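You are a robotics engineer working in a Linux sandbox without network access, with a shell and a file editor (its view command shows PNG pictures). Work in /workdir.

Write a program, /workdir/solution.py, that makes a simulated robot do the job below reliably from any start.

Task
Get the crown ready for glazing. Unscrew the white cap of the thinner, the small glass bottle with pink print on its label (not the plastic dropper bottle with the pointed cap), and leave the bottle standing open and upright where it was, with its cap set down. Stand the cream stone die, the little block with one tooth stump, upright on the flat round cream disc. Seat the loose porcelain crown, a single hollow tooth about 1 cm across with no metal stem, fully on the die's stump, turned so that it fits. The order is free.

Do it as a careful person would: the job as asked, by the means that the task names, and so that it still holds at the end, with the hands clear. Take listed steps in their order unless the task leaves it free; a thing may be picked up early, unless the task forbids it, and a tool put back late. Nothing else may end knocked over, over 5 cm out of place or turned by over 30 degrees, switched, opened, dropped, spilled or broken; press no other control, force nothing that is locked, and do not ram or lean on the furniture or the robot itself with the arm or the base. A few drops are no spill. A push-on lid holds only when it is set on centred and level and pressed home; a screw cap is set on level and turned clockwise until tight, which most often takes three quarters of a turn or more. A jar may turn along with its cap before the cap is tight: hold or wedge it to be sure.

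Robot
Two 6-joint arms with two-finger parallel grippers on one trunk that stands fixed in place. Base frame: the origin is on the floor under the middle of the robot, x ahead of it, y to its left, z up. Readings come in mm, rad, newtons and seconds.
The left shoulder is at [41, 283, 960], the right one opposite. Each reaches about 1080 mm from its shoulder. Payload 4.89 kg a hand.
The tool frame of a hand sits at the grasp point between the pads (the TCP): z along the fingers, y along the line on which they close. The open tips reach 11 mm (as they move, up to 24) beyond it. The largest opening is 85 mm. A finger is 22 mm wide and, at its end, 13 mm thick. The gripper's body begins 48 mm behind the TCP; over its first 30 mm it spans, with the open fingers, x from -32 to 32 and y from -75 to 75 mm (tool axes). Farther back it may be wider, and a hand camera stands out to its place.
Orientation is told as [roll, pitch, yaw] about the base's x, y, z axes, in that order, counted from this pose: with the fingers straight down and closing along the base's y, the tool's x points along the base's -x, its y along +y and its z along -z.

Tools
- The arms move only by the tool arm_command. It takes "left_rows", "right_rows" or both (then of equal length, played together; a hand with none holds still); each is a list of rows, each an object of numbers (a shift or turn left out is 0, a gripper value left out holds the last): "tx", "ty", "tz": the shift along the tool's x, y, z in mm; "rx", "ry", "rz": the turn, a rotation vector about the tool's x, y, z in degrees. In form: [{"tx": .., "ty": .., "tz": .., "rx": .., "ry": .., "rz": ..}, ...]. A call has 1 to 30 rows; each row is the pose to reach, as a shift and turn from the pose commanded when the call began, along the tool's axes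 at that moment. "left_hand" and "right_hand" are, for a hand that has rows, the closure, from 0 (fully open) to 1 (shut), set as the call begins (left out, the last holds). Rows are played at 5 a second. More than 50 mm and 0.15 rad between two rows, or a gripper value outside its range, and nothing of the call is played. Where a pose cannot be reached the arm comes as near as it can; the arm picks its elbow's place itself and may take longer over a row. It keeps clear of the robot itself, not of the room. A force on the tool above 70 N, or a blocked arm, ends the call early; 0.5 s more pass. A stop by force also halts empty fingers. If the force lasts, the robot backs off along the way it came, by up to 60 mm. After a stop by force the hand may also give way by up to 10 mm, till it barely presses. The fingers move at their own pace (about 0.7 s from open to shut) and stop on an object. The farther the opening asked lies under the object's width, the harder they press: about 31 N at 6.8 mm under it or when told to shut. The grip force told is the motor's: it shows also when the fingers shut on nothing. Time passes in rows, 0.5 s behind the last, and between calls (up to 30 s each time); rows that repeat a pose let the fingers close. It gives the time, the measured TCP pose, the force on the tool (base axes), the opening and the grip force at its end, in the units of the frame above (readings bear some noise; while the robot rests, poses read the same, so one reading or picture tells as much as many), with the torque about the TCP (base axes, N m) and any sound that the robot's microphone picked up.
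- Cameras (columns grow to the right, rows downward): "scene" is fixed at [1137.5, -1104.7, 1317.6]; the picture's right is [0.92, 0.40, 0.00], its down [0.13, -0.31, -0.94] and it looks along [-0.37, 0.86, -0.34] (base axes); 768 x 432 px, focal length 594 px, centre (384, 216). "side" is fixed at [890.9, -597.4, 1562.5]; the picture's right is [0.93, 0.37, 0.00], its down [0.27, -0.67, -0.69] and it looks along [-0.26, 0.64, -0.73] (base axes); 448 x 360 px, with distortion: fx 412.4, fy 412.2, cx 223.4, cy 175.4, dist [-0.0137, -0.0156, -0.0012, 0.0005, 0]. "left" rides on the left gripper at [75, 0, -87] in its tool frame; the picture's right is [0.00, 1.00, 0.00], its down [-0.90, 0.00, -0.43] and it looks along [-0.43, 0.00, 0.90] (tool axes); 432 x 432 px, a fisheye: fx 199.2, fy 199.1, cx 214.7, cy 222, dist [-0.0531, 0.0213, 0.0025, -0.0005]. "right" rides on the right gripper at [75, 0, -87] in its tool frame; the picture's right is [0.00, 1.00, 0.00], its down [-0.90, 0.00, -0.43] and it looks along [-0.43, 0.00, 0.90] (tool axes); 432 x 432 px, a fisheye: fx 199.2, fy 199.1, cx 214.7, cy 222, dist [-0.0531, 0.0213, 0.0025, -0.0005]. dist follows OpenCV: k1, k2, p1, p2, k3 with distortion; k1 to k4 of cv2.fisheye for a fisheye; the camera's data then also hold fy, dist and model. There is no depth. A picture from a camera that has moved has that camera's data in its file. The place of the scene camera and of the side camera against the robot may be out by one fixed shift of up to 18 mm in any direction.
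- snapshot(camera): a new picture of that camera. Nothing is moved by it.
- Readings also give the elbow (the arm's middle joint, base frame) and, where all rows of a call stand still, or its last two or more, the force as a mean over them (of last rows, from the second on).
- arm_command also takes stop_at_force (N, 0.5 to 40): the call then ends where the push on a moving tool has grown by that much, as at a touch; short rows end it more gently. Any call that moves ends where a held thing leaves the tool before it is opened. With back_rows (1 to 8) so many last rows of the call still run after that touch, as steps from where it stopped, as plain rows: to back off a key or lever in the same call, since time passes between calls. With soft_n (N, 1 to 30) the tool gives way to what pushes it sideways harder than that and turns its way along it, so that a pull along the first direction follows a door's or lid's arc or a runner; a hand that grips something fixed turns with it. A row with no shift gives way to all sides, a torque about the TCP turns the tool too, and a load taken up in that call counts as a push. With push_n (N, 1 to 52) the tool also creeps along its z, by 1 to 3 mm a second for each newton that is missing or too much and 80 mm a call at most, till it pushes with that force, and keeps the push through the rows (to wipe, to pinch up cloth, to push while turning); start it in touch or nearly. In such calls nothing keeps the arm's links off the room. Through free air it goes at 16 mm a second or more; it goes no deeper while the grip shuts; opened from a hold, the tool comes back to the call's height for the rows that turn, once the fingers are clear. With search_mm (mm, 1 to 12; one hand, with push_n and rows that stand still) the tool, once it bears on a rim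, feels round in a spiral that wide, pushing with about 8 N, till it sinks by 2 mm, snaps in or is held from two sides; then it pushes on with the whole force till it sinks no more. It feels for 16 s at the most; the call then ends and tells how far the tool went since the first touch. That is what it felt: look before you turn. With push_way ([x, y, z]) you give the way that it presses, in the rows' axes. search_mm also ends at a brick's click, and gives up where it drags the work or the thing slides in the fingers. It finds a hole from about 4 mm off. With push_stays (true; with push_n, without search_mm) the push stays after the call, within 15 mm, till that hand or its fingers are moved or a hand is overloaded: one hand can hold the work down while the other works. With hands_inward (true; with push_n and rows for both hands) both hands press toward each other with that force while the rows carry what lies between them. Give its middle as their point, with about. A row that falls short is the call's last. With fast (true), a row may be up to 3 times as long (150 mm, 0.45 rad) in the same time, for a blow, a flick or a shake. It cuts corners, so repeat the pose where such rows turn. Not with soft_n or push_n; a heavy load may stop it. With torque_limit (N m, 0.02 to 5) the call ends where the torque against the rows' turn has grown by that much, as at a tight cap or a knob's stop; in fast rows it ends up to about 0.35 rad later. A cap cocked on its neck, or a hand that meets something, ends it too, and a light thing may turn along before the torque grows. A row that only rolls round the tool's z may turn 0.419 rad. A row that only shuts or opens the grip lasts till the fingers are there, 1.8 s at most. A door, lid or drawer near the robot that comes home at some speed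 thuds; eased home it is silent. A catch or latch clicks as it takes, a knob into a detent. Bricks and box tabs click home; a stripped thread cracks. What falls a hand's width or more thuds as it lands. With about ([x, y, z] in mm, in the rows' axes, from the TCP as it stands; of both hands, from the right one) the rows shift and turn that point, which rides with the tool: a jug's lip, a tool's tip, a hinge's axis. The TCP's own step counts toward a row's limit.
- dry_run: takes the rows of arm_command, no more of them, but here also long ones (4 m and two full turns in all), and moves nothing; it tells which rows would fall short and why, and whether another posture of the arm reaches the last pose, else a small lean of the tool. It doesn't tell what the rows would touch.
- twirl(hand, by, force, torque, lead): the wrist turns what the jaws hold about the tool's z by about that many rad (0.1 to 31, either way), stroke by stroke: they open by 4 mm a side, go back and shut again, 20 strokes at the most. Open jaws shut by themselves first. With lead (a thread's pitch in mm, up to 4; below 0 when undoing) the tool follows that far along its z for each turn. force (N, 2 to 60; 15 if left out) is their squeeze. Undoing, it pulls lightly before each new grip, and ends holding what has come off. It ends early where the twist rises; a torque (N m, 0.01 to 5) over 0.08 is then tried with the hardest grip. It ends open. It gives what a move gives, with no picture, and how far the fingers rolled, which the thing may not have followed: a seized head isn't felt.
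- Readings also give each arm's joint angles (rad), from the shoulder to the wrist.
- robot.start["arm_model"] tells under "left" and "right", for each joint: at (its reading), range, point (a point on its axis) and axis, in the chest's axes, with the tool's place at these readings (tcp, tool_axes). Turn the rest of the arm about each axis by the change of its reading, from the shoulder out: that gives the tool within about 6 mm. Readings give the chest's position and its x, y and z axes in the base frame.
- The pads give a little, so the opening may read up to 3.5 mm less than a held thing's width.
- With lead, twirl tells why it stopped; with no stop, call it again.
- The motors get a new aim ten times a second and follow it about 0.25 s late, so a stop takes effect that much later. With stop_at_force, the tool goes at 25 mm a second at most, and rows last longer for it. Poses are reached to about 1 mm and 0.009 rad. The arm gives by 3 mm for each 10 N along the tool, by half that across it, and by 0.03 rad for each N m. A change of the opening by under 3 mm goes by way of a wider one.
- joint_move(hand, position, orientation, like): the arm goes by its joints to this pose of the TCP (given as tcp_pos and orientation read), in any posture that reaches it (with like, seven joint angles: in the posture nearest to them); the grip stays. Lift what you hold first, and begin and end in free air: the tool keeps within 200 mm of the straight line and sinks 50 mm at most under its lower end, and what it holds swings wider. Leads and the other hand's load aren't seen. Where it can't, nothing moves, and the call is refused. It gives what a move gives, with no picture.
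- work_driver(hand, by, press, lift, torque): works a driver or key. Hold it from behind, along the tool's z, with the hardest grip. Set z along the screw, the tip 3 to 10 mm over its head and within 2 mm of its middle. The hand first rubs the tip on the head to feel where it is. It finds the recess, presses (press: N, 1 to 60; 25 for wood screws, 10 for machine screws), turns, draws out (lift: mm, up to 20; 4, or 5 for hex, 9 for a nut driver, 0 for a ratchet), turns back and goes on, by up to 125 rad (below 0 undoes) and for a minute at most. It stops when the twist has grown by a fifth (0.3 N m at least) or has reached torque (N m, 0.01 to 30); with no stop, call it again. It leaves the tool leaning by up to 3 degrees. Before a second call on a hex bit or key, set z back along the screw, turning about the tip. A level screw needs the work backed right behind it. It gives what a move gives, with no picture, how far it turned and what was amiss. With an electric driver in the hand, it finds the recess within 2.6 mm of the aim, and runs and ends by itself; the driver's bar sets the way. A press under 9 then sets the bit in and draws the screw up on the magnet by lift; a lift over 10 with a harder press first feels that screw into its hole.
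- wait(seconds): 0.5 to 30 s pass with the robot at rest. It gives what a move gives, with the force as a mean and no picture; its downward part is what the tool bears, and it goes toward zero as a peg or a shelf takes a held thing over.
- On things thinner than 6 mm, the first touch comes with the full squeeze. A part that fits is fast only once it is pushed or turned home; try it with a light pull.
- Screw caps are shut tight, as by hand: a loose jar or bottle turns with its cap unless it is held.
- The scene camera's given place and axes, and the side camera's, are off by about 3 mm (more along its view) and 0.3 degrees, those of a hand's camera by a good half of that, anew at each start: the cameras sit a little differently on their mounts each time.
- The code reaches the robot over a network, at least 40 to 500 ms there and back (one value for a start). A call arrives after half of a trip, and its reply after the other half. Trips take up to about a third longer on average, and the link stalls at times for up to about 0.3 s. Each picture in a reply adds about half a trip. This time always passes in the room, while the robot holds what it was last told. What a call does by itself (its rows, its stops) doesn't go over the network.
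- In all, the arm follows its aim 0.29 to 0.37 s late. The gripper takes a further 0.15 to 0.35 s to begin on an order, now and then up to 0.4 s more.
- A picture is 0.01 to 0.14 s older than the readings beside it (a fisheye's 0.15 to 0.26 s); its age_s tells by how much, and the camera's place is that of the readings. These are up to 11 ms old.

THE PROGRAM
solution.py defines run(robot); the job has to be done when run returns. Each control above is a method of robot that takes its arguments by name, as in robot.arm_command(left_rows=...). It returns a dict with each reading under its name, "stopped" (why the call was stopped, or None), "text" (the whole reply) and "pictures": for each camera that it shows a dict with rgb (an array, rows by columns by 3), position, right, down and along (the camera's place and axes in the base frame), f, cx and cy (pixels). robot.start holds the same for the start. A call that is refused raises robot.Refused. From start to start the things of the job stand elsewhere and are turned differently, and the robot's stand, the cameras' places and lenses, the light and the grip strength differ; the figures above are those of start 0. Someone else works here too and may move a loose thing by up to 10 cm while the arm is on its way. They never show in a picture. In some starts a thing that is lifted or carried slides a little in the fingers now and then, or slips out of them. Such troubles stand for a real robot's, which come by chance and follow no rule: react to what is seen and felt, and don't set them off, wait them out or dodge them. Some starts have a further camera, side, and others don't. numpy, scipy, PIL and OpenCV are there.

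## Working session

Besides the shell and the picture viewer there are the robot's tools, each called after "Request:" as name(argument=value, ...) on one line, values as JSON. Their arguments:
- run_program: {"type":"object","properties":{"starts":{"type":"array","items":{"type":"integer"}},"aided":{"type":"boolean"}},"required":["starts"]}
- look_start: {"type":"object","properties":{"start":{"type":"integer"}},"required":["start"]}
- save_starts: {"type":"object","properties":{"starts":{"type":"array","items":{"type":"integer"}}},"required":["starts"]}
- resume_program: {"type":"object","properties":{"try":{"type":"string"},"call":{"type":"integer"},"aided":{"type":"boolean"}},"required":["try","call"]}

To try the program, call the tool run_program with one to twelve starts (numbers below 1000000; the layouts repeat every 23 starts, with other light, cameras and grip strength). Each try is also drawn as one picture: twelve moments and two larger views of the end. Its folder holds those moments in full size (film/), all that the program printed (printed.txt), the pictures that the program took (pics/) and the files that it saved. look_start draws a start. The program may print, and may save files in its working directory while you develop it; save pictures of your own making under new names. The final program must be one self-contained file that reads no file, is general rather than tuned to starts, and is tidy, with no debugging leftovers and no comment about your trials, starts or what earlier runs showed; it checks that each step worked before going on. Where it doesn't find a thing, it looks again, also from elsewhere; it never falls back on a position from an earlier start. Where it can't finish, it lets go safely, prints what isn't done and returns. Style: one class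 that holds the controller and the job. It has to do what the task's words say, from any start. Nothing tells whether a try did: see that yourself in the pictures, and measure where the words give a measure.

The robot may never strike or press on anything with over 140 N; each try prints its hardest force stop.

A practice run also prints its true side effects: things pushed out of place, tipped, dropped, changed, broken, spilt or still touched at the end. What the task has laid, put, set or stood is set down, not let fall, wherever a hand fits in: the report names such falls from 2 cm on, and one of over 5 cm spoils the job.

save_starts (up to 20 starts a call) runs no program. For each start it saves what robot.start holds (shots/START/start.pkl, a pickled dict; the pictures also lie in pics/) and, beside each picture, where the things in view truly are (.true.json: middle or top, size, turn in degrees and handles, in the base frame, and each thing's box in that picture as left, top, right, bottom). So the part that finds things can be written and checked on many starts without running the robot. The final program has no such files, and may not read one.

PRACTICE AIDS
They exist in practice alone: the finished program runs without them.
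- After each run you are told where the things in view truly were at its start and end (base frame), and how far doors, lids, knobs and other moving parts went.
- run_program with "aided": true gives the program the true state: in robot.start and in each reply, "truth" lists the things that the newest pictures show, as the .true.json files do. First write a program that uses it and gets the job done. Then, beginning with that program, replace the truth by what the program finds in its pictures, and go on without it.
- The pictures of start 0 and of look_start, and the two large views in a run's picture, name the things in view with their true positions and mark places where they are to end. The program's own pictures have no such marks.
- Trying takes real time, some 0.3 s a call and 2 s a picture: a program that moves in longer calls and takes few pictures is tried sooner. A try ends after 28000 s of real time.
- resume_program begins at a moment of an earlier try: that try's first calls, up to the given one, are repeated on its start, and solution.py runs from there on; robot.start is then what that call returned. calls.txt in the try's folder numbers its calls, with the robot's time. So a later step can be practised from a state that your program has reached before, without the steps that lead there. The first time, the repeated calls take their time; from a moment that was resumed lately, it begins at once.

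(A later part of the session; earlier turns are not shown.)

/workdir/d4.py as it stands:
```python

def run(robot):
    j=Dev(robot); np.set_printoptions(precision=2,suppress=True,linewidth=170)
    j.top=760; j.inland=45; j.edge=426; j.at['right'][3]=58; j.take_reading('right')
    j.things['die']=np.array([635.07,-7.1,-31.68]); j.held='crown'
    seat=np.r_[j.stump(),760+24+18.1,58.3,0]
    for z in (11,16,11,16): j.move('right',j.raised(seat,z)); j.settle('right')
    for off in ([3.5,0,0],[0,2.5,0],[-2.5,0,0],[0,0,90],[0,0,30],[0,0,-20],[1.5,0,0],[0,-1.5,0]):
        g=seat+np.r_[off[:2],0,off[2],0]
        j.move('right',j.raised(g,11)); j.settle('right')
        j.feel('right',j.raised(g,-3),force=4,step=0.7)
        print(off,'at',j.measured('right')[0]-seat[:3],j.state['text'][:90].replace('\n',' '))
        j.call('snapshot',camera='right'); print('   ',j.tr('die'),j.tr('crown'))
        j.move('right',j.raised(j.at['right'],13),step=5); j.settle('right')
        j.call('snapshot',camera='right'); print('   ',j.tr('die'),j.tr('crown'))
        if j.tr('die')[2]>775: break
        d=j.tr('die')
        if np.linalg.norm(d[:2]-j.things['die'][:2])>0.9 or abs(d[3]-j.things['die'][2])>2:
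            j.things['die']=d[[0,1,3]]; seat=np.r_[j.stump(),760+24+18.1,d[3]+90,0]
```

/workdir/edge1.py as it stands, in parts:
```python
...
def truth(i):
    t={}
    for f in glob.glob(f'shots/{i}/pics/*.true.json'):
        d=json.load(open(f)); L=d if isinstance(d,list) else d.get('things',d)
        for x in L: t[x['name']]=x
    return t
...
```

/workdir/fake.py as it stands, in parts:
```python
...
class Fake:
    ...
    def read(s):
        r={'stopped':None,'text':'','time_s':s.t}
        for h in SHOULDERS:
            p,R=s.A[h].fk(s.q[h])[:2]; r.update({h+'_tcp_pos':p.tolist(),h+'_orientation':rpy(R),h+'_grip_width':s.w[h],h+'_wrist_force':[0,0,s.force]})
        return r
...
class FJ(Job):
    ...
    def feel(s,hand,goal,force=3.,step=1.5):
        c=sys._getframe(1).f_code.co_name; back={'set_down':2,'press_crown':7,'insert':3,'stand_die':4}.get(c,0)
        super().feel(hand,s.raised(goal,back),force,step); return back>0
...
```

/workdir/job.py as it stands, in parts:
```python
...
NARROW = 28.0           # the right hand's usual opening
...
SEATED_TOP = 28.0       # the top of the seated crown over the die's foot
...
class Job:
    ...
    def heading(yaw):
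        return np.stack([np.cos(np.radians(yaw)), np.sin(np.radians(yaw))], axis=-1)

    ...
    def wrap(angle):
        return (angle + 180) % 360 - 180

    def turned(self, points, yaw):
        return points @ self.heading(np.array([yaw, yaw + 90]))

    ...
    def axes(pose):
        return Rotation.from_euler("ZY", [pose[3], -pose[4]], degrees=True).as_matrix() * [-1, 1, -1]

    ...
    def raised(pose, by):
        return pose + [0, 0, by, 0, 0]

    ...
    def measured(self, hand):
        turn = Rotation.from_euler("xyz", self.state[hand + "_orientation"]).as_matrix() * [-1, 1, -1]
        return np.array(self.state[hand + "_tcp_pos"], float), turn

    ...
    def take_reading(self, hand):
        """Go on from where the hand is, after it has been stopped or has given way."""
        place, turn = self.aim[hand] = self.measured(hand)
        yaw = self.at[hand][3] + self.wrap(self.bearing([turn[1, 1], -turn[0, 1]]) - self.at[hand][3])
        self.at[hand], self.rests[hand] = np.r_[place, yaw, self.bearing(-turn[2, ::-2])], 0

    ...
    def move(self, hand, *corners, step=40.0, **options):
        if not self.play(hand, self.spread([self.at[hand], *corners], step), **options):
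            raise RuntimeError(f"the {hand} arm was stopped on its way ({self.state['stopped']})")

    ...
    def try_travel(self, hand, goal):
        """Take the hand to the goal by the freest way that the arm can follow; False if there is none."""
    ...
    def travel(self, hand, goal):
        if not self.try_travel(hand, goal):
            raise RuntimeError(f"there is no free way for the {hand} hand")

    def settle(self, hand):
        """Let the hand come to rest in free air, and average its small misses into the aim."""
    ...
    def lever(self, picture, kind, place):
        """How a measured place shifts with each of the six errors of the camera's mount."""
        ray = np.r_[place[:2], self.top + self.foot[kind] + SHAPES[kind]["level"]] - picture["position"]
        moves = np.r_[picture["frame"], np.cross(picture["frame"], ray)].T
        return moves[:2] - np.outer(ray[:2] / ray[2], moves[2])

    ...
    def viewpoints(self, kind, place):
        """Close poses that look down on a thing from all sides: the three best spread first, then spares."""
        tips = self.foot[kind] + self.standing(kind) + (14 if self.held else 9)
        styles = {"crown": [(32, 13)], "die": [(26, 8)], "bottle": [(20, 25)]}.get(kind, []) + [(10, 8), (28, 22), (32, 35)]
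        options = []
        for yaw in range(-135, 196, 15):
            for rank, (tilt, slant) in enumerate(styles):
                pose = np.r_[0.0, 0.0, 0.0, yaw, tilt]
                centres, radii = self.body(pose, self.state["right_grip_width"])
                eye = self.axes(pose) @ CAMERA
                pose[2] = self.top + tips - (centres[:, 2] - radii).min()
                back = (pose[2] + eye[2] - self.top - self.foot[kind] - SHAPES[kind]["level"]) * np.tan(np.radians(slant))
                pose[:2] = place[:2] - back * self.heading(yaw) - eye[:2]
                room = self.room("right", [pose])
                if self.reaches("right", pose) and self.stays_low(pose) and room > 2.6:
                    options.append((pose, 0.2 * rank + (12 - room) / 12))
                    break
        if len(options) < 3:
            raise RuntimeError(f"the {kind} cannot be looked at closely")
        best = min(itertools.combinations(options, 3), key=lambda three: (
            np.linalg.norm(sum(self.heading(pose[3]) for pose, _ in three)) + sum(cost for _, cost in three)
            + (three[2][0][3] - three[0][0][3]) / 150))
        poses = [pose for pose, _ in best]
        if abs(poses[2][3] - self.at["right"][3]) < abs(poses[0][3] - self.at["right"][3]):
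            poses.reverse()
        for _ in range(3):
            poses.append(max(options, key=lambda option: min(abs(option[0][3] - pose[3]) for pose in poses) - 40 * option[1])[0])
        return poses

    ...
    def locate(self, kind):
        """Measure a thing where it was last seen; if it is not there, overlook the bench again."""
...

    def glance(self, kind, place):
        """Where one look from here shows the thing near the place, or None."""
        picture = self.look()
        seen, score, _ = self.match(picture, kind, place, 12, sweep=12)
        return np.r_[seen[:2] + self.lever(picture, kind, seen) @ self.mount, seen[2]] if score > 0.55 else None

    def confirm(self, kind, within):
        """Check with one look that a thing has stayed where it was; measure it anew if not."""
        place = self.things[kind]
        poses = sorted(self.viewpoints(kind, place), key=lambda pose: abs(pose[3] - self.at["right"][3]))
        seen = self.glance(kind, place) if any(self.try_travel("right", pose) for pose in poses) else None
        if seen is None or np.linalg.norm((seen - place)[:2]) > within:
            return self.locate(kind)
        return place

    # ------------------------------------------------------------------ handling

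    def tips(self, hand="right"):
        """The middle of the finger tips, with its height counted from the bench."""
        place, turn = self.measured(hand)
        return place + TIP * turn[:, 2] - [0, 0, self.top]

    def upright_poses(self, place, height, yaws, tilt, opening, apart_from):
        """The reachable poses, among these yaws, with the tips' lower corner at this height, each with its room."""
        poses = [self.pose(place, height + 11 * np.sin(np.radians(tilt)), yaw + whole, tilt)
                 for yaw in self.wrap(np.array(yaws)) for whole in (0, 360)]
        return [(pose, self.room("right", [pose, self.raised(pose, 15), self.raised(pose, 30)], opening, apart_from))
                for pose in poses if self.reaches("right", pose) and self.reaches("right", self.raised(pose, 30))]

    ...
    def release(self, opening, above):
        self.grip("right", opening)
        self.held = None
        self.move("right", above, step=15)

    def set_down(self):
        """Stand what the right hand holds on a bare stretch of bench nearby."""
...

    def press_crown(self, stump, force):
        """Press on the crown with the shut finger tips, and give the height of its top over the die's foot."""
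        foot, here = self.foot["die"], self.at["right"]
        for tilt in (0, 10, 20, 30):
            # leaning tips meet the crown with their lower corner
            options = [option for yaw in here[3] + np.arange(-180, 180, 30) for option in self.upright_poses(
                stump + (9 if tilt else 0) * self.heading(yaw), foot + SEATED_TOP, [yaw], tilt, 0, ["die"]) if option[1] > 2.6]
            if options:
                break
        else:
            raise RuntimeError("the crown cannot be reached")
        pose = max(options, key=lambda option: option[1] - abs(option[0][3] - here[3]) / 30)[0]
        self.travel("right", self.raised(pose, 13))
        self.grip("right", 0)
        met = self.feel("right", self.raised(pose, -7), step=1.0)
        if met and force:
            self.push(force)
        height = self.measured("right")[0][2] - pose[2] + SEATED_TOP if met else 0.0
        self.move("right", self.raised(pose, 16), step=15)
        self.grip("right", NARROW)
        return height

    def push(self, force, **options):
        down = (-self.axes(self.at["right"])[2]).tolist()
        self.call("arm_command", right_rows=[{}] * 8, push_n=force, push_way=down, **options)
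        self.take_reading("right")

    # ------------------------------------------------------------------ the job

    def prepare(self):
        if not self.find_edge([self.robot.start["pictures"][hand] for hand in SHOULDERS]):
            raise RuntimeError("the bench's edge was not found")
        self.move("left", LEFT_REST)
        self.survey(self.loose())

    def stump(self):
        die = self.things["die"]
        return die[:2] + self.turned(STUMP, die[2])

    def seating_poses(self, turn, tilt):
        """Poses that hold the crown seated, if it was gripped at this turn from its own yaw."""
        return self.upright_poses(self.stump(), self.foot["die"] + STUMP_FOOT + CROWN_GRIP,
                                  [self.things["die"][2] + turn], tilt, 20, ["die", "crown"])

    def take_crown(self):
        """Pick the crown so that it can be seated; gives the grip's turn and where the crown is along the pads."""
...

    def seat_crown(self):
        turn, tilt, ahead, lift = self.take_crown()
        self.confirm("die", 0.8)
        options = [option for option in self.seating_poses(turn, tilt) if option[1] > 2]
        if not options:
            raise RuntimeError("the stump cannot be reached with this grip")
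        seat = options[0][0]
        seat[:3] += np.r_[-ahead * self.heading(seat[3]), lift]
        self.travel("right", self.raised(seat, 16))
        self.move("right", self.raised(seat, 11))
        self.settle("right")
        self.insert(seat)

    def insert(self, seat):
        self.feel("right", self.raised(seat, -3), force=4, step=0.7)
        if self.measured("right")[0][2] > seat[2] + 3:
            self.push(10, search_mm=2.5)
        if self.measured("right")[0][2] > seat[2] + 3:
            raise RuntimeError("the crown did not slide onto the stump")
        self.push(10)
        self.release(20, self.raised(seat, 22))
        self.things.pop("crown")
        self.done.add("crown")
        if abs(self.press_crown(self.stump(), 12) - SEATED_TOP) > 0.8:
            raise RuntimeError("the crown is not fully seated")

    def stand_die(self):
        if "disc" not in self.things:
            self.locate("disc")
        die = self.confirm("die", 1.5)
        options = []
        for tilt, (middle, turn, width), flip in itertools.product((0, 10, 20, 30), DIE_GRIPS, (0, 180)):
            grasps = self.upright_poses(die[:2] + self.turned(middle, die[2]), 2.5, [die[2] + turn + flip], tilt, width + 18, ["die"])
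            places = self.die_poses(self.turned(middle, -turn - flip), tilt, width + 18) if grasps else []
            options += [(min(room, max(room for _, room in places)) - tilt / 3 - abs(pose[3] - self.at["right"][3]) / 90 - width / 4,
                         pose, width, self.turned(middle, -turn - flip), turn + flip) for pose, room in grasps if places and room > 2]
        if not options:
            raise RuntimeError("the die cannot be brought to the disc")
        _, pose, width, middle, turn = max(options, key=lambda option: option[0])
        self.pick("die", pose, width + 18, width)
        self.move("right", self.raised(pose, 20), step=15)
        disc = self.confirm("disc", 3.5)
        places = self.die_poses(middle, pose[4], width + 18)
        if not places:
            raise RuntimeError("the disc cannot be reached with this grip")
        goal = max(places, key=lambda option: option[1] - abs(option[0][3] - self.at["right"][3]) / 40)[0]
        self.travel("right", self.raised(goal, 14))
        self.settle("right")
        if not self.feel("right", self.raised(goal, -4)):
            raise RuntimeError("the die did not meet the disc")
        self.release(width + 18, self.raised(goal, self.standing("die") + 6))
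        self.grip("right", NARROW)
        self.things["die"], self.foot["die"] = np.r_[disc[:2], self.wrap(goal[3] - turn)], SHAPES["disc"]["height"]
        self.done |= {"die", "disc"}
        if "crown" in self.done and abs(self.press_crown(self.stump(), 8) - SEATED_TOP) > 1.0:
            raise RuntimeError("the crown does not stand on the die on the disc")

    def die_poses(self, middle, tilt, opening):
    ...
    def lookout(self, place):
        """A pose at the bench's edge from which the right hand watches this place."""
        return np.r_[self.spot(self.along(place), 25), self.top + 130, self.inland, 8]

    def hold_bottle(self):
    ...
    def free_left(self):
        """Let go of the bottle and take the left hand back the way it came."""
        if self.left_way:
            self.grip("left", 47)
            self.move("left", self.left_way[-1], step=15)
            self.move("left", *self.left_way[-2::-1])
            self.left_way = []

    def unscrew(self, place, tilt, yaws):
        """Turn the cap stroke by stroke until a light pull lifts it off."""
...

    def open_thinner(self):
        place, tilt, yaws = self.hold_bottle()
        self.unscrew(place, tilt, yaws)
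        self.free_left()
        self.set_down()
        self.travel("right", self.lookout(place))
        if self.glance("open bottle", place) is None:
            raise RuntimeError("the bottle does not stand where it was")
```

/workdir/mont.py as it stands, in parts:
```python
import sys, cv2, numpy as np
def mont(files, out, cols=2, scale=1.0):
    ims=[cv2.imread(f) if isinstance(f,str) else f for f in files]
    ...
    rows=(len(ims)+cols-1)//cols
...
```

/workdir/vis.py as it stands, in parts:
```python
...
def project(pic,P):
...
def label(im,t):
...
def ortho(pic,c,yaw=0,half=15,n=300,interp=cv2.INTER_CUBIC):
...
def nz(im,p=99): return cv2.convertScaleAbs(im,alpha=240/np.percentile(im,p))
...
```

Request:
resume_program(try="012_start14", call=75, aided=true)

```text
start 14: the program ran to its end; ended at 178 s after 37 calls; force stops 0; side effects: crown is still touched; picture: runs/014_start14/film.png
truly, at the start (base frame, mm): thinner bottle middle [849.0, -28.0, 792.0], turned -45.0 degrees; stone die middle [635.0, -7.0, 773.0], turned -32.0 degrees; flat firing disc middle [730.0, -107.0, 764.0], turned -14.0 degrees; lamp head middle [695.0, 186.0, 1257.0], turned to -0.0 degrees (shut 0.0, open 35.0); syringe cap middle [636.0, 303.0, 767.0], turned 137.0 degrees; glaze syringe middle [673.0, 268.0, 767.0], turned 137.0 degrees; porcelain crown middle [700.0, 106.0, 765.0], turned -45.0 degrees; ceramic-tipped tweezers leaf middle [688.0, 281.0, 767.0], turned to 4.5 degrees (shut 0.0, open 4.0); ceramic-tipped tweezers middle [694.0, 280.0, 761.0], turned -45.0 degrees; syringe plunger middle [730.0, 214.0, 767.0], slid to -0.0 (shut 0.0, open 45.0); shade tab middle [634.0, 382.0, 767.0], turned 5.0 degrees; shade tab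 middle [784.0, 152.0, 762.0], turned 46.0 degrees; shade tab middle [643.0, 384.0, 767.0], turned 5.0 degrees; shade tab middle [653.0, 386.0, 767.0], turned 5.0 degrees; shade tab middle [662.0, 384.0, 767.0], turned 5.0 degrees; shade guide middle [706.0, 367.0, 766.0], turned 5.0 degrees
truly, at the end (base frame, mm): thinner bottle middle [849.0, -28.0, 792.0], turned -45.0 degrees; stone die middle [635.0, -6.0, 786.0], turned -34.0 degrees; flat firing disc middle [730.0, -107.0, 764.0], turned -14.0 degrees; porcelain crown middle [630.0, 2.0, 796.0], turned 57.0 degrees; shade tab middle [784.0, 152.0, 762.0], turned 46.0 degrees; lid middle [849.0, -28.0, 820.0], turned -45.0 degrees; syringe plunger middle [730.0, 214.0, 767.0], slid to -0.0 (shut 0.0, open 45.0); shade tab middle [866.0, 73.0, 762.0], turned 33.0 degrees; shade tab middle [876.0, 90.0, 762.0], turned 55.0 degrees; glaze syringe middle [673.0, 268.0, 767.0], turned 137.0 degrees; ceramic-tipped tweezers leaf middle [688.0, 281.0, 767.0], turned to 4.5 degrees (shut 0.0, open 4.0); ceramic-tipped tweezers middle [694.0, 280.0, 761.0], turned -45.0 degrees; lower lamp arm middle [565.0, 548.0, 1046.0], turned to -0.0 degrees (shut 0.0, open 25.0); thin glaze brush middle [792.0, 247.0, 762.0], turned -47.0 degrees; syringe cap middle [636.0, 303.0, 767.0], turned 137.0 degrees; stain brush middle [887.0, 220.0, 783.0], turned 31.0 degrees
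truly, parts that move: lamp head turns from 0 (shut) to 35 (open) degrees: -0 at the start, -0 to -0 on the way, -0 at the end; ceramic-tipped tweezers leaf turns from 0 (shut) to 4 (open) degrees: 4.5 at the start, 4.5 to 4.5 on the way, 4.5 at the end; syringe plunger slides from 0 (shut) to 45 (open) mm: -0 at the start, -0 to -0 on the way, -0 at the end; lower lamp arm turns from 0 (shut) to 25 (open) degrees: -0 at the start, -0 to -0 on the way, -0 at the end
feel run True over goal 10.2 F [-0.2, -0.6, 0.8] t 145.6
[3.5, 0, 0] at [3.15 0.72 7.2 ] time_s: 145.6 left_tcp_pos: [328.8, 379.3, 999.1] left_orientation: [0.0, 0.0, 0.0] left_w
    [635.  -7. 773. -32.   0.] [632.   1. 790. -33.   0.]
    [635.  -7. 773. -32.   0.] [632.   0. 802. -33.   1.]
feel run True over goal 10.0 F [-0.5, 0.4, -0.4] t 153.7
[0, 2.5, 0] at [0.25 2.52 7.  ] time_s: 153.7 left_tcp_pos: [328.9, 379.3, 999.1] left_orientation: [0.0, 0.0, 0.0] left_w
    [635.  -6. 773. -32.   0.] [629.   3. 790. -33.   1.]
    [635.  -6. 773. -32.   0.] [629.   3. 802. -33.   1.]
feel run True over goal 10.0 F [-0.5, 0.5, 1.9] t 161.9
[-2.5, 0, 0] at [-2.73 -0.01  7.  ] time_s: 161.9 left_tcp_pos: [328.8, 379.3, 999.1] left_orientation: [0.0, 0.0, 0.0] left_w
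    [635.  -6. 773. -32.   0.] [626.   1. 790. -33.   0.]
    [635.  -6. 773. -32.   0.] [626.   1. 803. -33.   1.]
feel run True over goal 2.8 F [1.4, -1.0, 0.2] t 174.9
[0, 0, 90] at [ 0.77  0.99 -0.2 ] time_s: 174.9 left_tcp_pos: [328.8, 379.3, 999.1] left_orientation: [0.0, 0.0, 0.0] left_w
    [636.  -5. 773. -34.   0.] [631.   3. 783.  57.   0.]
    [635.  -6. 786. -34.   0.] [630.   2. 796.  57.   0.]
```

```bash
cd /workdir && sed -i 's/for off in (.*):$/for off in ([0,0,45],[0,0,-25],[1.5,0,0],[0,-1.5,0],[0,0,12],[0,0,0],[0,0,-180],[0,0,-90]):/; s/,j.state\[.text.\]\[:90\].replace(.*)$/,[l for l in j.state["text"].split("\\n") if not l.startswith(("left","right","time","chest","truth"))])/' d4.py && cat job.py dev.py d4.py > solution.py; grep -n "print(off" d4.py
```

```text
12:        print(off,'at',j.measured('right')[0]-seat[:3],[l for l in j.state["text"].split("\n") if not l.startswith(("left","right","time","chest","truth"))])
```

Request:
resume_program(try="012_start14", call=75, aided=true)

```text
start 14: the program ran to its end; ended at 151 s after 15 calls; force stops 0; side effects: crown is still touched; picture: runs/015_start14/film.png
truly, at the start (base frame, mm): thinner bottle middle [849.0, -28.0, 792.0], turned -45.0 degrees; stone die middle [635.0, -7.0, 773.0], turned -32.0 degrees; flat firing disc middle [730.0, -107.0, 764.0], turned -14.0 degrees; lamp head middle [695.0, 186.0, 1257.0], turned to -0.0 degrees (shut 0.0, open 35.0); syringe cap middle [636.0, 303.0, 767.0], turned 137.0 degrees; glaze syringe middle [673.0, 268.0, 767.0], turned 137.0 degrees; porcelain crown middle [700.0, 106.0, 765.0], turned -45.0 degrees; ceramic-tipped tweezers leaf middle [688.0, 281.0, 767.0], turned to 4.5 degrees (shut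 0.0, open 4.0); ceramic-tipped tweezers middle [694.0, 280.0, 761.0], turned -45.0 degrees; syringe plunger middle [730.0, 214.0, 767.0], slid to -0.0 (shut 0.0, open 45.0); shade tab middle [634.0, 382.0, 767.0], turned 5.0 degrees; shade tab middle [784.0, 152.0, 762.0], turned 46.0 degrees; shade tab middle [643.0, 384.0, 767.0], turned 5.0 degrees; shade tab middle [653.0, 386.0, 767.0], turned 5.0 degrees; shade tab middle [662.0, 384.0, 767.0], turned 5.0 degrees; shade guide middle [706.0, 367.0, 766.0], turned 5.0 degrees
truly, at the end (base frame, mm): thinner bottle middle [849.0, -28.0, 792.0], turned -45.0 degrees; stone die middle [635.0, -7.0, 785.0], turned -32.0 degrees; flat firing disc middle [730.0, -107.0, 764.0], turned -14.0 degrees; porcelain crown middle [630.0, 1.0, 795.0], turned 12.0 degrees; lid middle [849.0, -28.0, 820.0], turned -45.0 degrees; shade tab middle [784.0, 152.0, 762.0], turned 46.0 degrees; syringe plunger middle [730.0, 214.0, 767.0], slid to -0.0 (shut 0.0, open 45.0); shade tab middle [866.0, 73.0, 762.0], turned 33.0 degrees; shade tab middle [876.0, 90.0, 762.0], turned 55.0 degrees; glaze syringe middle [673.0, 268.0, 767.0], turned 137.0 degrees; ceramic-tipped tweezers leaf middle [688.0, 281.0, 767.0], turned to 4.5 degrees (shut 0.0, open 4.0); ceramic-tipped tweezers middle [694.0, 280.0, 761.0], turned -45.0 degrees; lower lamp arm middle [565.0, 548.0, 1046.0], turned to -0.0 degrees (shut 0.0, open 25.0); thin glaze brush middle [792.0, 247.0, 762.0], turned -47.0 degrees; syringe cap middle [636.0, 303.0, 767.0], turned 137.0 degrees; stain brush middle [887.0, 220.0, 783.0], turned 31.0 degrees
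truly, parts that move: lamp head turns from 0 (shut) to 35 (open) degrees: -0 at the start, -0 to -0 on the way, -0 at the end; ceramic-tipped tweezers leaf turns from 0 (shut) to 4 (open) degrees: 4.5 at the start, 4.5 to 4.5 on the way, 4.5 at the end; syringe plunger slides from 0 (shut) to 45 (open) mm: -0 at the start, -0 to -0 on the way, -0 at the end; lower lamp arm turns from 0 (shut) to 25 (open) degrees: -0 at the start, -0 to -0 on the way, -0 at the end
feel run True over goal 2.7 F [0.0, -0.8, 0.6] t 148.0
[0, 0, 45] at [ 0.15  0.42 -0.3 ] ['heard: snap', "stopped in row 21 (right hand): the force on the tool changed by as much as was asked; the commanded pose now lies on the row's line, as far along as the tool got"]
    [635.  -7. 773. -32.   0.] [630.   1. 783.  12.   0.]
    [635.  -7. 785. -32.   1.] [630.   1. 795.  12.   1.]
```

```bash
cd /workdir && ls runs; python - <<'EOF'
import pickle,numpy as np
L=pickle.load(open('runs/006_start14/log.pkl','rb'))
for i,l in enumerate(L):
    t={x['name']:x for x in l['read'].get('truth',[])}.get('porcelain crown')
    print(i,l.get('tag'),l['cam'],l['pic']['position'].round(),np.round(l['pic']['along'],2),t and (t['centre'],t.get('yaw'),t.get('tilt')))
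print(t)
EOF
python - <<'EOF'
import json,glob
for f in glob.glob('/workdir/shots/14/pics/*scene*.true.json'):
    d=json.load(open(f))
    for t in (d if isinstance(d,list) else d.get('things',d)):
        if isinstance(t,dict) and any(k in t['name'] for k in ('crown','die','goal')): print(t)
EOF
```

```text
003_start0
004_start14
005_start14
006_start14
007_start14
008_start14
009_start14
010_start0
010_start1
010_start12
010_start13
010_start19
010_start2
010_start22
010_start27
010_start33
010_start4
010_start6
010_start9
011_start14
012_start14
013_start14
014_start14
015_start14
0 over right [567.  20. 915.] [ 0.43  0.   -0.9 ] ([700.0, 106.0, 765.0], -45.0, 0)
1 crown -105 25 right [704. 117. 837.] [-0.2  -0.74 -0.64] ([700.0, 106.0, 765.0], -45.0, 0)
2 crown -75 25 right [696. 118. 836.] [ 0.2  -0.75 -0.64] ([700.0, 106.0, 765.0], -45.0, 0)
3 crown -45 25 right [690. 115. 837.] [ 0.54 -0.55 -0.64] ([700.0, 106.0, 765.0], -45.0, 0)
4 crown -15 25 right [686. 108. 837.] [ 0.74 -0.2  -0.64] ([700.0, 106.0, 765.0], -45.0, 0)
5 crown 15 25 right [688. 102. 836.] [ 0.74  0.2  -0.64] ([700.0, 106.0, 765.0], -45.0, 0)
6 crown 45 25 right [692.  98. 836.] [ 0.54  0.54 -0.64] ([700.0, 106.0, 765.0], -45.0, 0)
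7 crown 75 25 right [697.  93. 837.] [ 0.2   0.74 -0.64] ([700.0, 106.0, 765.0], -45.0, 0)
8 crown 105 25 right [703.  94. 836.] [-0.2   0.75 -0.63] ([700.0, 106.0, 765.0], -45.0, 0)
9 crown 135 25 right [710.  96. 836.] [-0.55  0.55 -0.63] ([700.0, 106.0, 765.0], -45.0, 0)
10 crown 165 25 right [712. 101. 835.] [-0.75  0.2  -0.63] ([700.0, 106.0, 765.0], -45.0, 0)
11 crown 165 45 right [746.  93. 803.] [-0.91  0.24 -0.33] ([700.0, 106.0, 765.0], -45.0, 0)
12 crown 135 45 right [733.  71. 803.] [-0.67  0.67 -0.34] ([700.0, 106.0, 765.0], -45.0, 0)
13 crown 105 45 right [711.  60. 802.] [-0.25  0.91 -0.33] ([700.0, 106.0, 765.0], -45.0, 0)
14 crown 75 45 right [688.  59. 802.] [ 0.24  0.91 -0.33] ([700.0, 106.0, 765.0], -45.0, 0)
15 crown 45 45 right [667.  72. 802.] [ 0.67  0.67 -0.33] ([700.0, 106.0, 765.0], -45.0, 0)
16 crown 15 45 right [654.  93. 802.] [ 0.91  0.25 -0.34] ([700.0, 106.0, 765.0], -45.0, 0)
17 crown -15 45 right [654. 117. 803.] [ 0.91 -0.24 -0.34] ([700.0, 106.0, 765.0], -45.0, 0)
18 pre right [647.  51. 892.] [ 0.3   0.31 -0.9 ] ([700.0, 106.0, 765.0], -45.0, 0)
19 pre2 right [646.  52. 873.] [ 0.3   0.31 -0.9 ] ([700.0, 106.0, 765.0], -45.0, 0)
20 held right [646.  52. 873.] [ 0.3   0.31 -0.9 ] ([699.0, 106.0, 765.0], -45.0, 0)
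21 held up right [647.  53. 908.] [ 0.3   0.31 -0.9 ] ([700.0, 107.0, 800.0], -45.0, 0)
22 held up2 right [ 409. -167.  896.] [0.32 0.91 0.27] ([449.0, -55.0, 951.0], -20.0, 80)
23 under 90 0 left [481.  37. 935.] [-0.24 -0.66 -0.71] ([450.0, -54.0, 951.0], -20.0, 80)
24 under 55 0 left [468.   3. 942.] [-0.24 -0.66 -0.71] ([450.0, -54.0, 951.0], -20.0, 80)
25 under 40 0 left [463. -11. 944.] [-0.24 -0.66 -0.71] ([450.0, -54.0, 951.0], -20.0, 80)
26 under 40 15 left [449.  -6. 944.] [-0.24 -0.66 -0.71] ([450.0, -54.0, 951.0], -20.0, 80)
27 under 40 -15 left [477. -16. 944.] [-0.24 -0.66 -0.71] ([450.0, -54.0, 951.0], -20.0, 80)
28  scene [1226.  252. 1234.] [-0.82 -0.33 -0.47] ([450.0, -54.0, 951.0], -20.0, 80)
29  side [ 658. -553. 1432.] [-0.03  0.73 -0.68] ([450.0, -54.0, 951.0], -20.0, 80)
{'name': 'porcelain crown', 'centre': [450.0, -54.0, 951.0], 'size': [10.0, 10.0, 10.0], 'yaw': -20.0, 'tilt': 80, 'foot_top_z': [945.0, 957.0]}
{'name': 'stone die', 'centre': [635.0, -7.0, 773.0], 'size': [43.0, 38.0, 25.0], 'yaw': -32.0, 'tilt': 0, 'foot_top_z': [760.0, 785.0], 'box': [357, 285, 391, 312]}
{'name': 'porcelain crown', 'centre': [700.0, 106.0, 765.0], 'size': [10.0, 10.0, 10.0], 'yaw': -45.0, 'tilt': 0, 'foot_top_z': [760.0, 770.0], 'box': [440, 348, 450, 359]}
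```

```bash
cd /workdir && python - <<'EOF'
import pickle,numpy as np,cv2
from vis import *
from scipy.spatial.transform import Rotation as Rot
L=pickle.load(open('runs/006_start14/log.pkl','rb'))
ims=[]
for i in (24,25,26,27):
    l=L[i]; R=Rot.from_euler('xyz',l['read']['right_orientation']).as_matrix()*[-1,1,-1]
    # crown axes in the base frame: gripped at hand yaw 45 with crown yaw -45
    R0=Rot.from_euler('z',45,degrees=True).as_matrix()*[-1,1,-1]
    C=R@R0.T@Rot.from_euler('z',-45,degrees=True).as_matrix()
    c=np.array([450,-54,951.])-5*C[:,2]
    g=np.linspace(-10,10,300); G=c+g[None,:,None]*C[:,0]-g[:,None,None]*C[:,1]
    uv=project(l['pic'],G).astype(np.float32)
    ims.append(label(nz(cv2.remap(np.ascontiguousarray(l['pic']['rgb'][...,::-1]),uv[...,0],uv[...,1],cv2.INTER_CUBIC)),f'under {i}: right=+x'))
L=pickle.load(open('runs/005_start14/log.pkl','rb'))
D=[l for l in L if l['cam']=='right']
D.sort(key=lambda l:np.linalg.norm(l['pic']['position']-[629.4,.8,785]))
for l in D[:4]: ims.append(label(nz(ortho(l['pic'],[629.4,.8,785],-32,10)),'stump '+str(l['tag'])))
L=pickle.load(open('runs/012_start14/log.pkl','rb'))
for l in L:
    if l['tag'] in('seated','ondisc') and len(ims)<16:
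        t=l['truth']['stone die']; c=np.array(t['centre']); 
        if np.linalg.norm(l['pic']['position'][:2]-c[:2])<40: ims.append(label(nz(ortho(l['pic'],c+[0,0,8],t['yaw'],35)),l['tag']))
mont(ims,'v/a.png',4)
EOF
```

```text
(no output)
```

View /workdir/v/a.png

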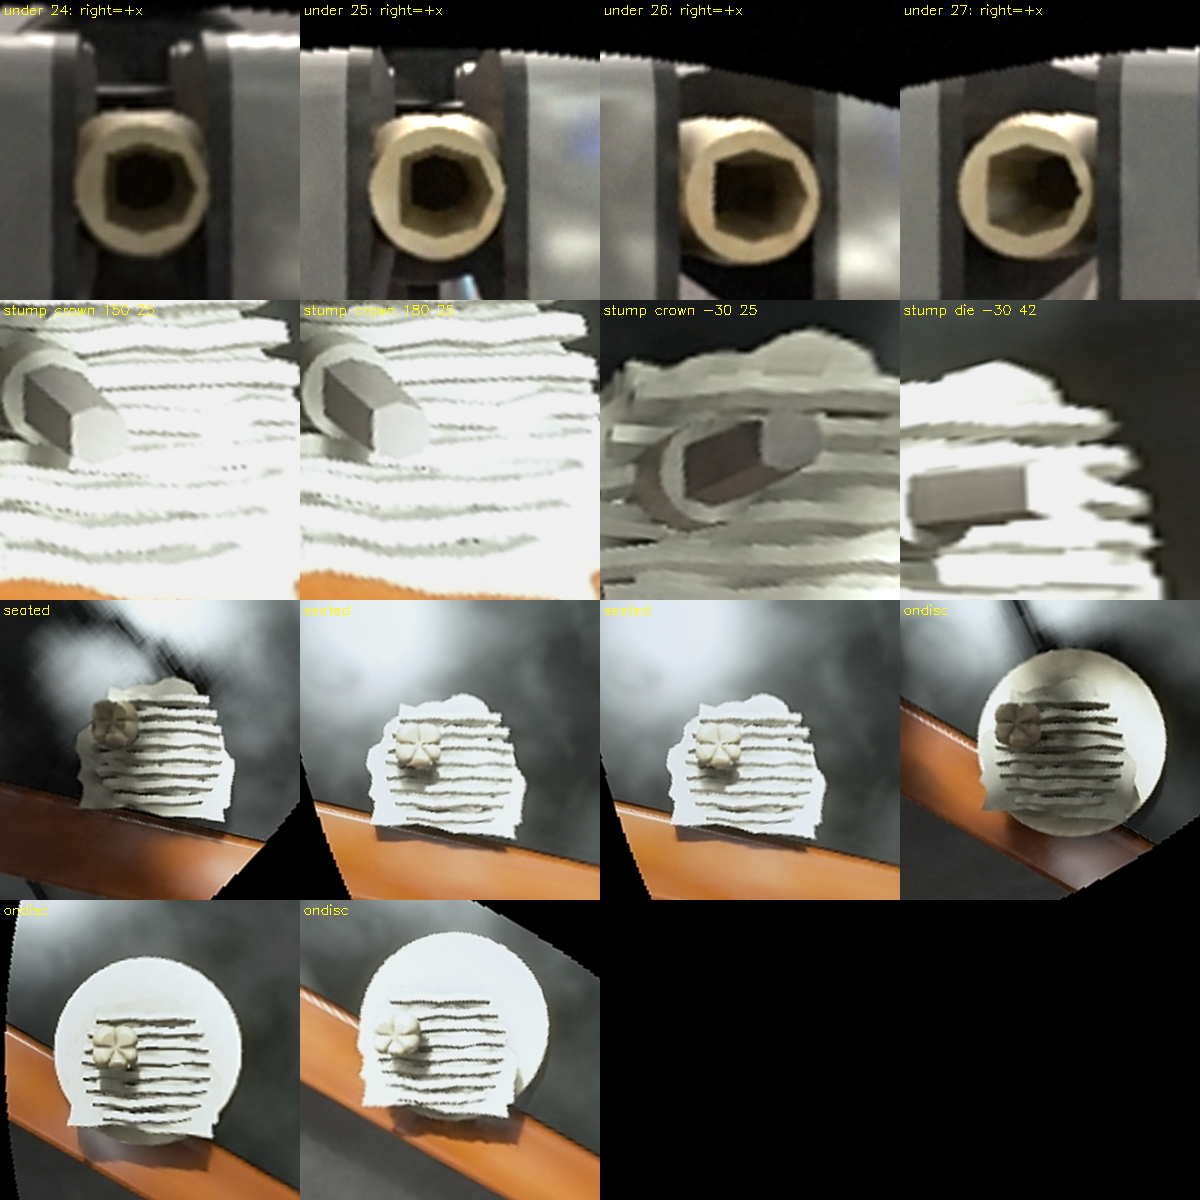

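```bash
cd /workdir && python - <<'EOF'
import re
s=open('job.py').read()
def rep(a,b,n=1):
    global s
    assert s.count(a)>=1,a
    s=s.replace(a,b)
def block(a,b,new):
    global s
    i=s.index(a); j=s.index(b,i) if b else len(s); s=s[:i]+new+s[j:]
rep("""        styles = {"crown": [(32, 13)], "die": [(26, 8)], "bottle": [(20, 25)]}.get(kind, []) + [(10, 8), (28, 22), (32, 35)]
""","""        styles = {"crown": [(32, 13)], "die": [(26, 8)], "bottle": [(20, 25)]}.get(kind, []) + [(10, 8), (28, 22), (32, 35)]
        if self.held:
            styles = [(self.at["right"][4], slant) for slant in (10, 0, 18)]
""")
block("    def glance(self","    # ------------------------------------------------------------------ handling",'''    def glance(self, kind, place):
        """Where one look from here shows the thing near the place, or None."""
        picture = self.look()
        seen, score, lead = self.match(picture, kind, place, 12)
        if score < 0.55 or lead < 0.05:
            return None
        return np.r_[seen[:2] + self.lever(picture, kind, seen) @ self.mount, seen[2]]

    def confirm(self, kind):
        """Check with a look that a thing has stayed where it was. If it has not, a free hand seeks it."""
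        place = self.things.get(kind)
        poses = [] if place is None else self.viewpoints(kind, place)
        poses.sort(key=lambda pose: abs(pose[3] - self.at["right"][3]))
        for pose in itertools.islice((pose for pose in poses if self.try_travel("right", pose)), 2):
            seen = self.glance(kind, place)
            if seen is not None:
                if np.linalg.norm((seen - place)[:2]) > 1 or abs(self.wrap(seen[2] - place[2])) > 3:
                    self.things[kind] = seen
                return self.things[kind]
        if self.held:
            raise RuntimeError(f"the {kind} is no longer where it was")
        return self.locate(kind)

''')
block("    def press_crown(self","    # ------------------------------------------------------------------ the job",'''    def crown_height(self):
        """Feel with the shut finger tips how far the top of the crown is over the die's foot."""
        here = self.at["right"]
        for tilt in (0, 10, 20, 30):
            # leaning tips meet the crown with their lower corner
            options = [option for yaw in here[3] + np.arange(-180, 180, 30) for option in self.upright_poses(
                self.stump() + (9 if tilt else 0) * self.heading(yaw), self.foot["die"] + SEATED_TOP, [yaw], tilt, 0, ["die"])
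                if option[1] > 2.6]
            if options:
                break
        else:
            raise RuntimeError("the crown cannot be reached")
        pose = max(options, key=lambda option: option[1] - abs(option[0][3] - here[3]) / 30)[0]
        self.travel("right", self.raised(pose, 13))
        self.grip("right", 0)
        self.feel("right", self.raised(pose, -5), step=1.0)
        height = self.measured("right")[0][2] - pose[2] + SEATED_TOP
        self.move("right", self.raised(pose, 16), step=15)
        self.grip("right", NARROW)
        return height

    def let_go(self):
        """After a trouble: put down what is still held, and take both hands clear of the work."""
        self.take_reading("right")
        if self.held and self.grip("right", 0) < 5:
            self.things[self.held], self.held = np.r_[self.tips()[:2], 0.0], None
        if not self.held:
            self.grip("right", max(NARROW, min(self.state["right_grip_width"] + 8, 60)))
        if self.tips()[2] < 39 or self.left_way:
            self.move("right", self.raised(self.at["right"], 25 if self.left_way else 39 - self.tips()[2]), step=15)
        self.free_left()
        if self.held:
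            self.set_down()
        self.grip("right", NARROW)

''')
block("    def seat_crown(self","    def stand_die(self",'''    def seat_crown(self):
        turn, tilt, ahead, lift = self.take_crown()
        self.confirm("die")
        options = [pose for pose, room in self.seating_poses(turn, tilt) if room > 2]
        if not options:
            raise RuntimeError("the stump cannot be reached with this grip")
        seat = options[0] + np.r_[-ahead * self.heading(options[0][3]), lift, 0, 0]
        self.travel("right", self.raised(seat, 15))
        self.settle("right")
        self.insert(seat)
        self.things.pop("crown")
        self.done.add("crown")
        self.release(20, self.raised(seat, 22))
        self.grip("right", NARROW)

    def insert(self, seat):
        """Lower the crown until it snaps home. Where it stops on top of the stump, try again a little aside."""
        nudges = [(0, 0), (1.8, 0), (-1.8, 0), (0, 1.6), (0, -1.6), (3.6, 0), (-3.6, 0), (1.8, 1.6), (-1.8, -1.6), (1.8, -1.6),
                  (-1.8, 1.6), (5.4, 0), (-5.4, 0)]
        for nudge in self.turned(np.array(nudges), seat[3]):
            goal = seat + np.r_[nudge, 0, 0, 0]
            self.move("right", np.r_[goal[:2], self.at["right"][2:]])
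            if not self.feel("right", self.raised(goal, -3), force=4, step=0.7):
                raise RuntimeError("the crown did not meet the stump")
            snapped = "snap" in self.state["text"]
            if not snapped and self.at["right"][2] < seat[2] + 4.5:
                down = (-self.axes(seat)[2]).tolist()
                snapped = "snap" in self.call("arm_command", right_rows=[{}] * 8, push_n=10, push_way=down)["text"]
                self.take_reading("right")
            if self.state["right_grip_width"] < 5:
                raise RuntimeError("the crown has left the fingers")
            if snapped or self.at["right"][2] < seat[2] + 1:
                return
            self.move("right", self.raised(goal, max(11, self.at["right"][2] - seat[2] + 3)), step=10)
        raise RuntimeError("the crown did not slide onto the stump")

''')
rep('''        if "disc" not in self.things:
            self.locate("disc")
        die = self.confirm("die", 1.5)
''','''        self.confirm("disc")
        die = self.confirm("die")
''')
rep('''disc = self.confirm("disc", 3.5)''','''disc = self.confirm("disc")''')
rep('''        self.done |= {"die", "disc"}
        if "crown" in self.done and abs(self.press_crown(self.stump(), 8) - SEATED_TOP) > 1.0:
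            raise RuntimeError("the crown does not stand on the die on the disc")
''','''        if "crown" in self.done and abs(self.crown_height() - SEATED_TOP) > 1.2:
            self.foot["die"] = 0.0
            raise RuntimeError("the crown does not stand on the die on the disc")
        self.done |= {"die", "disc"}
''')
block("    def open_thinner(self",None,'''    def open_thinner(self):
        place, tilt, yaws = self.hold_bottle()
        self.unscrew(place, tilt, yaws)
        self.free_left()
        self.set_down()
        self.travel("right", self.lookout(place))
        if self.glance("open bottle", place) is None:
            raise RuntimeError("the bottle does not stand where it was")

    def attempt(self, step):
        """Run one step; after a trouble, say what it was and let go. True if the step went through."""
        for action in (step, self.let_go):
            try:
                action()
                return action is step
            except (RuntimeError, self.robot.Refused) as trouble:
                print(f"{action.__name__}: {trouble}")
        return False

    def work(self):
        steps = {"crown": (self.seat_crown, "the crown is not seated on the die"),
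                 "die": (self.stand_die, "the die does not stand on the disc"),
                 "bottle": (self.open_thinner, "the thinner is not open")}
        if self.attempt(self.prepare):
            for kind, (step, _) in steps.items():
                for _ in range(4):
                    if kind not in self.done:
                        self.attempt(step)
        for kind, (_, lack) in steps.items():
            if kind not in self.done:
                print("Not done:", lack)


def run(robot):
    Job(robot).work()
''')
open('job.py','w').write(s)
EOF
cat > dev.py <<'EOF'


import pickle,sys
np.set_printoptions(precision=1,suppress=True,linewidth=200)
class Dev(Job):
    def __init__(s,robot):
        super().__init__(robot); s.log=[]; s.truth={}; s.tag=''; s.f=open('dev.txt','w'); s.first={}
        s.take(robot.start)
    def say(s,*a): print(round(s.state['time_s']),*a,file=s.f,flush=True)
    def take(s,r):
        for t in r.get('truth',[]) or []:
            o=s.truth.get(t['name'])
            if o and t['name'] in NAMES.values() and (np.abs(np.subtract(o['centre'],t['centre'])).max()>2 or abs(o.get('tilt',0)-t.get('tilt',0))>3): s.say('  moved',t['name'],o['centre'],'->',t['centre'],t.get('yaw'),t.get('tilt'),'held',s.held,'tips',s.tips())
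            s.truth[t['name']]=t
    def call(s,name,**a):
        w=s.state['right_grip_width']; r=super().call(name,**a); s.take(r)
        heard=[l for l in r.get('text','').split('\n') if l.startswith('heard')]
        if heard or (r.get('stopped') and 'as was asked' not in r['stopped']): s.say('  !',heard,(r.get('stopped') or '')[:110],'tips',s.tips(),'held',s.held)
        if s.held and 'right_hand' not in a and abs(w-s.state['right_grip_width'])>0.8: s.say('  width',w,s.state['right_grip_width'],'tips',s.tips())
        return r
    def look(s,hand='right'):
        p=super().look(hand); s.tag=sys._getframe(1).f_code.co_name+' '+str(sys._getframe(1).f_locals.get('kind',''))
        s.log.append(dict(tag=s.tag,cam=hand,pic={k:v for k,v in p.items() if k not in('light','free')},at=s.at[hand].copy(),bench=(s.inland,s.edge,s.top),truth={k:v for k,v in s.truth.items() if k in NAMES.values()},t=s.state['time_s'],w=s.state[hand+'_grip_width'],held=s.held,mount=s.mount,foot=dict(s.foot)))
        return p
    def tr(s,k):
        t=s.truth.get(NAMES[k])
        return np.zeros(3) if t is None else np.r_[t['centre'][:2],t.get('yaw',0)]
    def err(s,k,p):
        if p is None: return None
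        e=p-s.tr(k); return np.r_[e[:2],s.wrap(e[2])] if k in('die','crown') else e[:2]
    def inspect(s,kind,guess):
        r=super().inspect(kind,guess); s.say('inspect',kind,s.err(kind,r),'mount',(s.mount*[1,1,1,1e3,1e3,1e3])); return r
    def glance(s,kind,guess):
        r=super().glance(kind,guess); s.say('glance',kind,s.err(kind,r)); return r
    def match(s,p,kind,*a,**k):
        r=super().match(p,kind,*a,**k)
        if sys._getframe(1).f_code.co_name in('inspect','glance'): s.say('  m',kind,'#%d'%(len(s.log)-1),s.at['right'][3:].round(),s.err(kind,r[0]),round(r[1],2),round(r[2],2))
        return r
    def survey(s,kinds):
        super().survey(kinds); s.say('survey',{k:s.err(k,v).round().tolist() for k,v in s.things.items()},'top',round(s.top,1))
    def feel(s,hand,goal,force=3.,step=1.5):
        r=super().feel(hand,goal,force,step)
        s.say('feel',sys._getframe(1).f_code.co_name,r,'off goal',s.measured(hand)[0]-goal[:3],'F',s.state[hand+'_wrist_force']); return r
    def crown_height(s):
        r=super().crown_height(); s.say('crown height',round(r,2)); return r
    def grip(s,h,o):
        r=super().grip(h,o)
        if o==0: s.say('grip',h,r,s.at[h])
        return r
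    def attempt(s,step):
        s.say('==',step.__name__)
        try: return super().attempt(step)
        finally: s.save()
    def let_go(s): s.say('== let go'); super().let_go()
    def save(s): pickle.dump(s.log,open('log.pkl','wb'))
NAMES={'crown':'porcelain crown','die':'stone die','disc':'flat firing disc','bottle':'thinner bottle','open bottle':'thinner bottle','cap':'lid'}
def run(robot):
    j=Dev(robot)
    try: j.work()
    finally: j.save()
EOF
sed -i "s/'press_crown':7/'crown_height':5/; s/'insert':3/'insert':2.9/" fake.py
cat job.py dev.py > solution.py; python -u fake.py 0 12 > f1.out 2>&1 & python -u fake.py 19 5 > f2.out 2>&1; wait; cut -c1-250 f1.out f2.out
```

```text
0  {'crown': [45.0, 0.0], 'die': [44.0, 10.0], 'cap': (12, 75, 145, -70)} lamp {'left': (70, 'prepare', [499.0, 236.0, 1092.0]), 'right': (34, 'seat_crown', [665.0, 71.0, 806.0])} arms (47, 'open_thinner') t 219 calls 134 pics 23 cpu 26
12  {'crown': [45.0, 0.0], 'die': [41.0, 0.0], 'cap': (12, 75, 145, -70)} lamp {'left': (92, 'prepare', [481.0, 267.0, 1016.0]), 'right': (16, 'stand_die', [649.0, 130.0, 818.0])} arms (47, 'open_thinner') t 222 calls 132 pics 23 cpu 22
19  {'crown': [-45.0, 0.0], 'die': [61.0, 0.0], 'cap': (12, 75, 130, -70)} lamp {'left': (56, 'prepare', [550.0, 279.0, 1014.0]), 'right': (17, 'seat_crown', [693.0, 92.0, 823.0])} arms (47, 'open_thinner') t 202 calls 132 pics 23 cpu 22
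5  {'crown': [-45.0, 10.0], 'die': [31.0, 10.0], 'cap': (12, 45, 100, -100)} lamp {'left': (65, 'open_thinner', [708.0, 209.0, 855.0]), 'right': (18, 'seat_crown', [698.0, 179.0, 824.0])} arms (47, 'open_thinner') t 218 calls 134 pics 23 cpu 25
```

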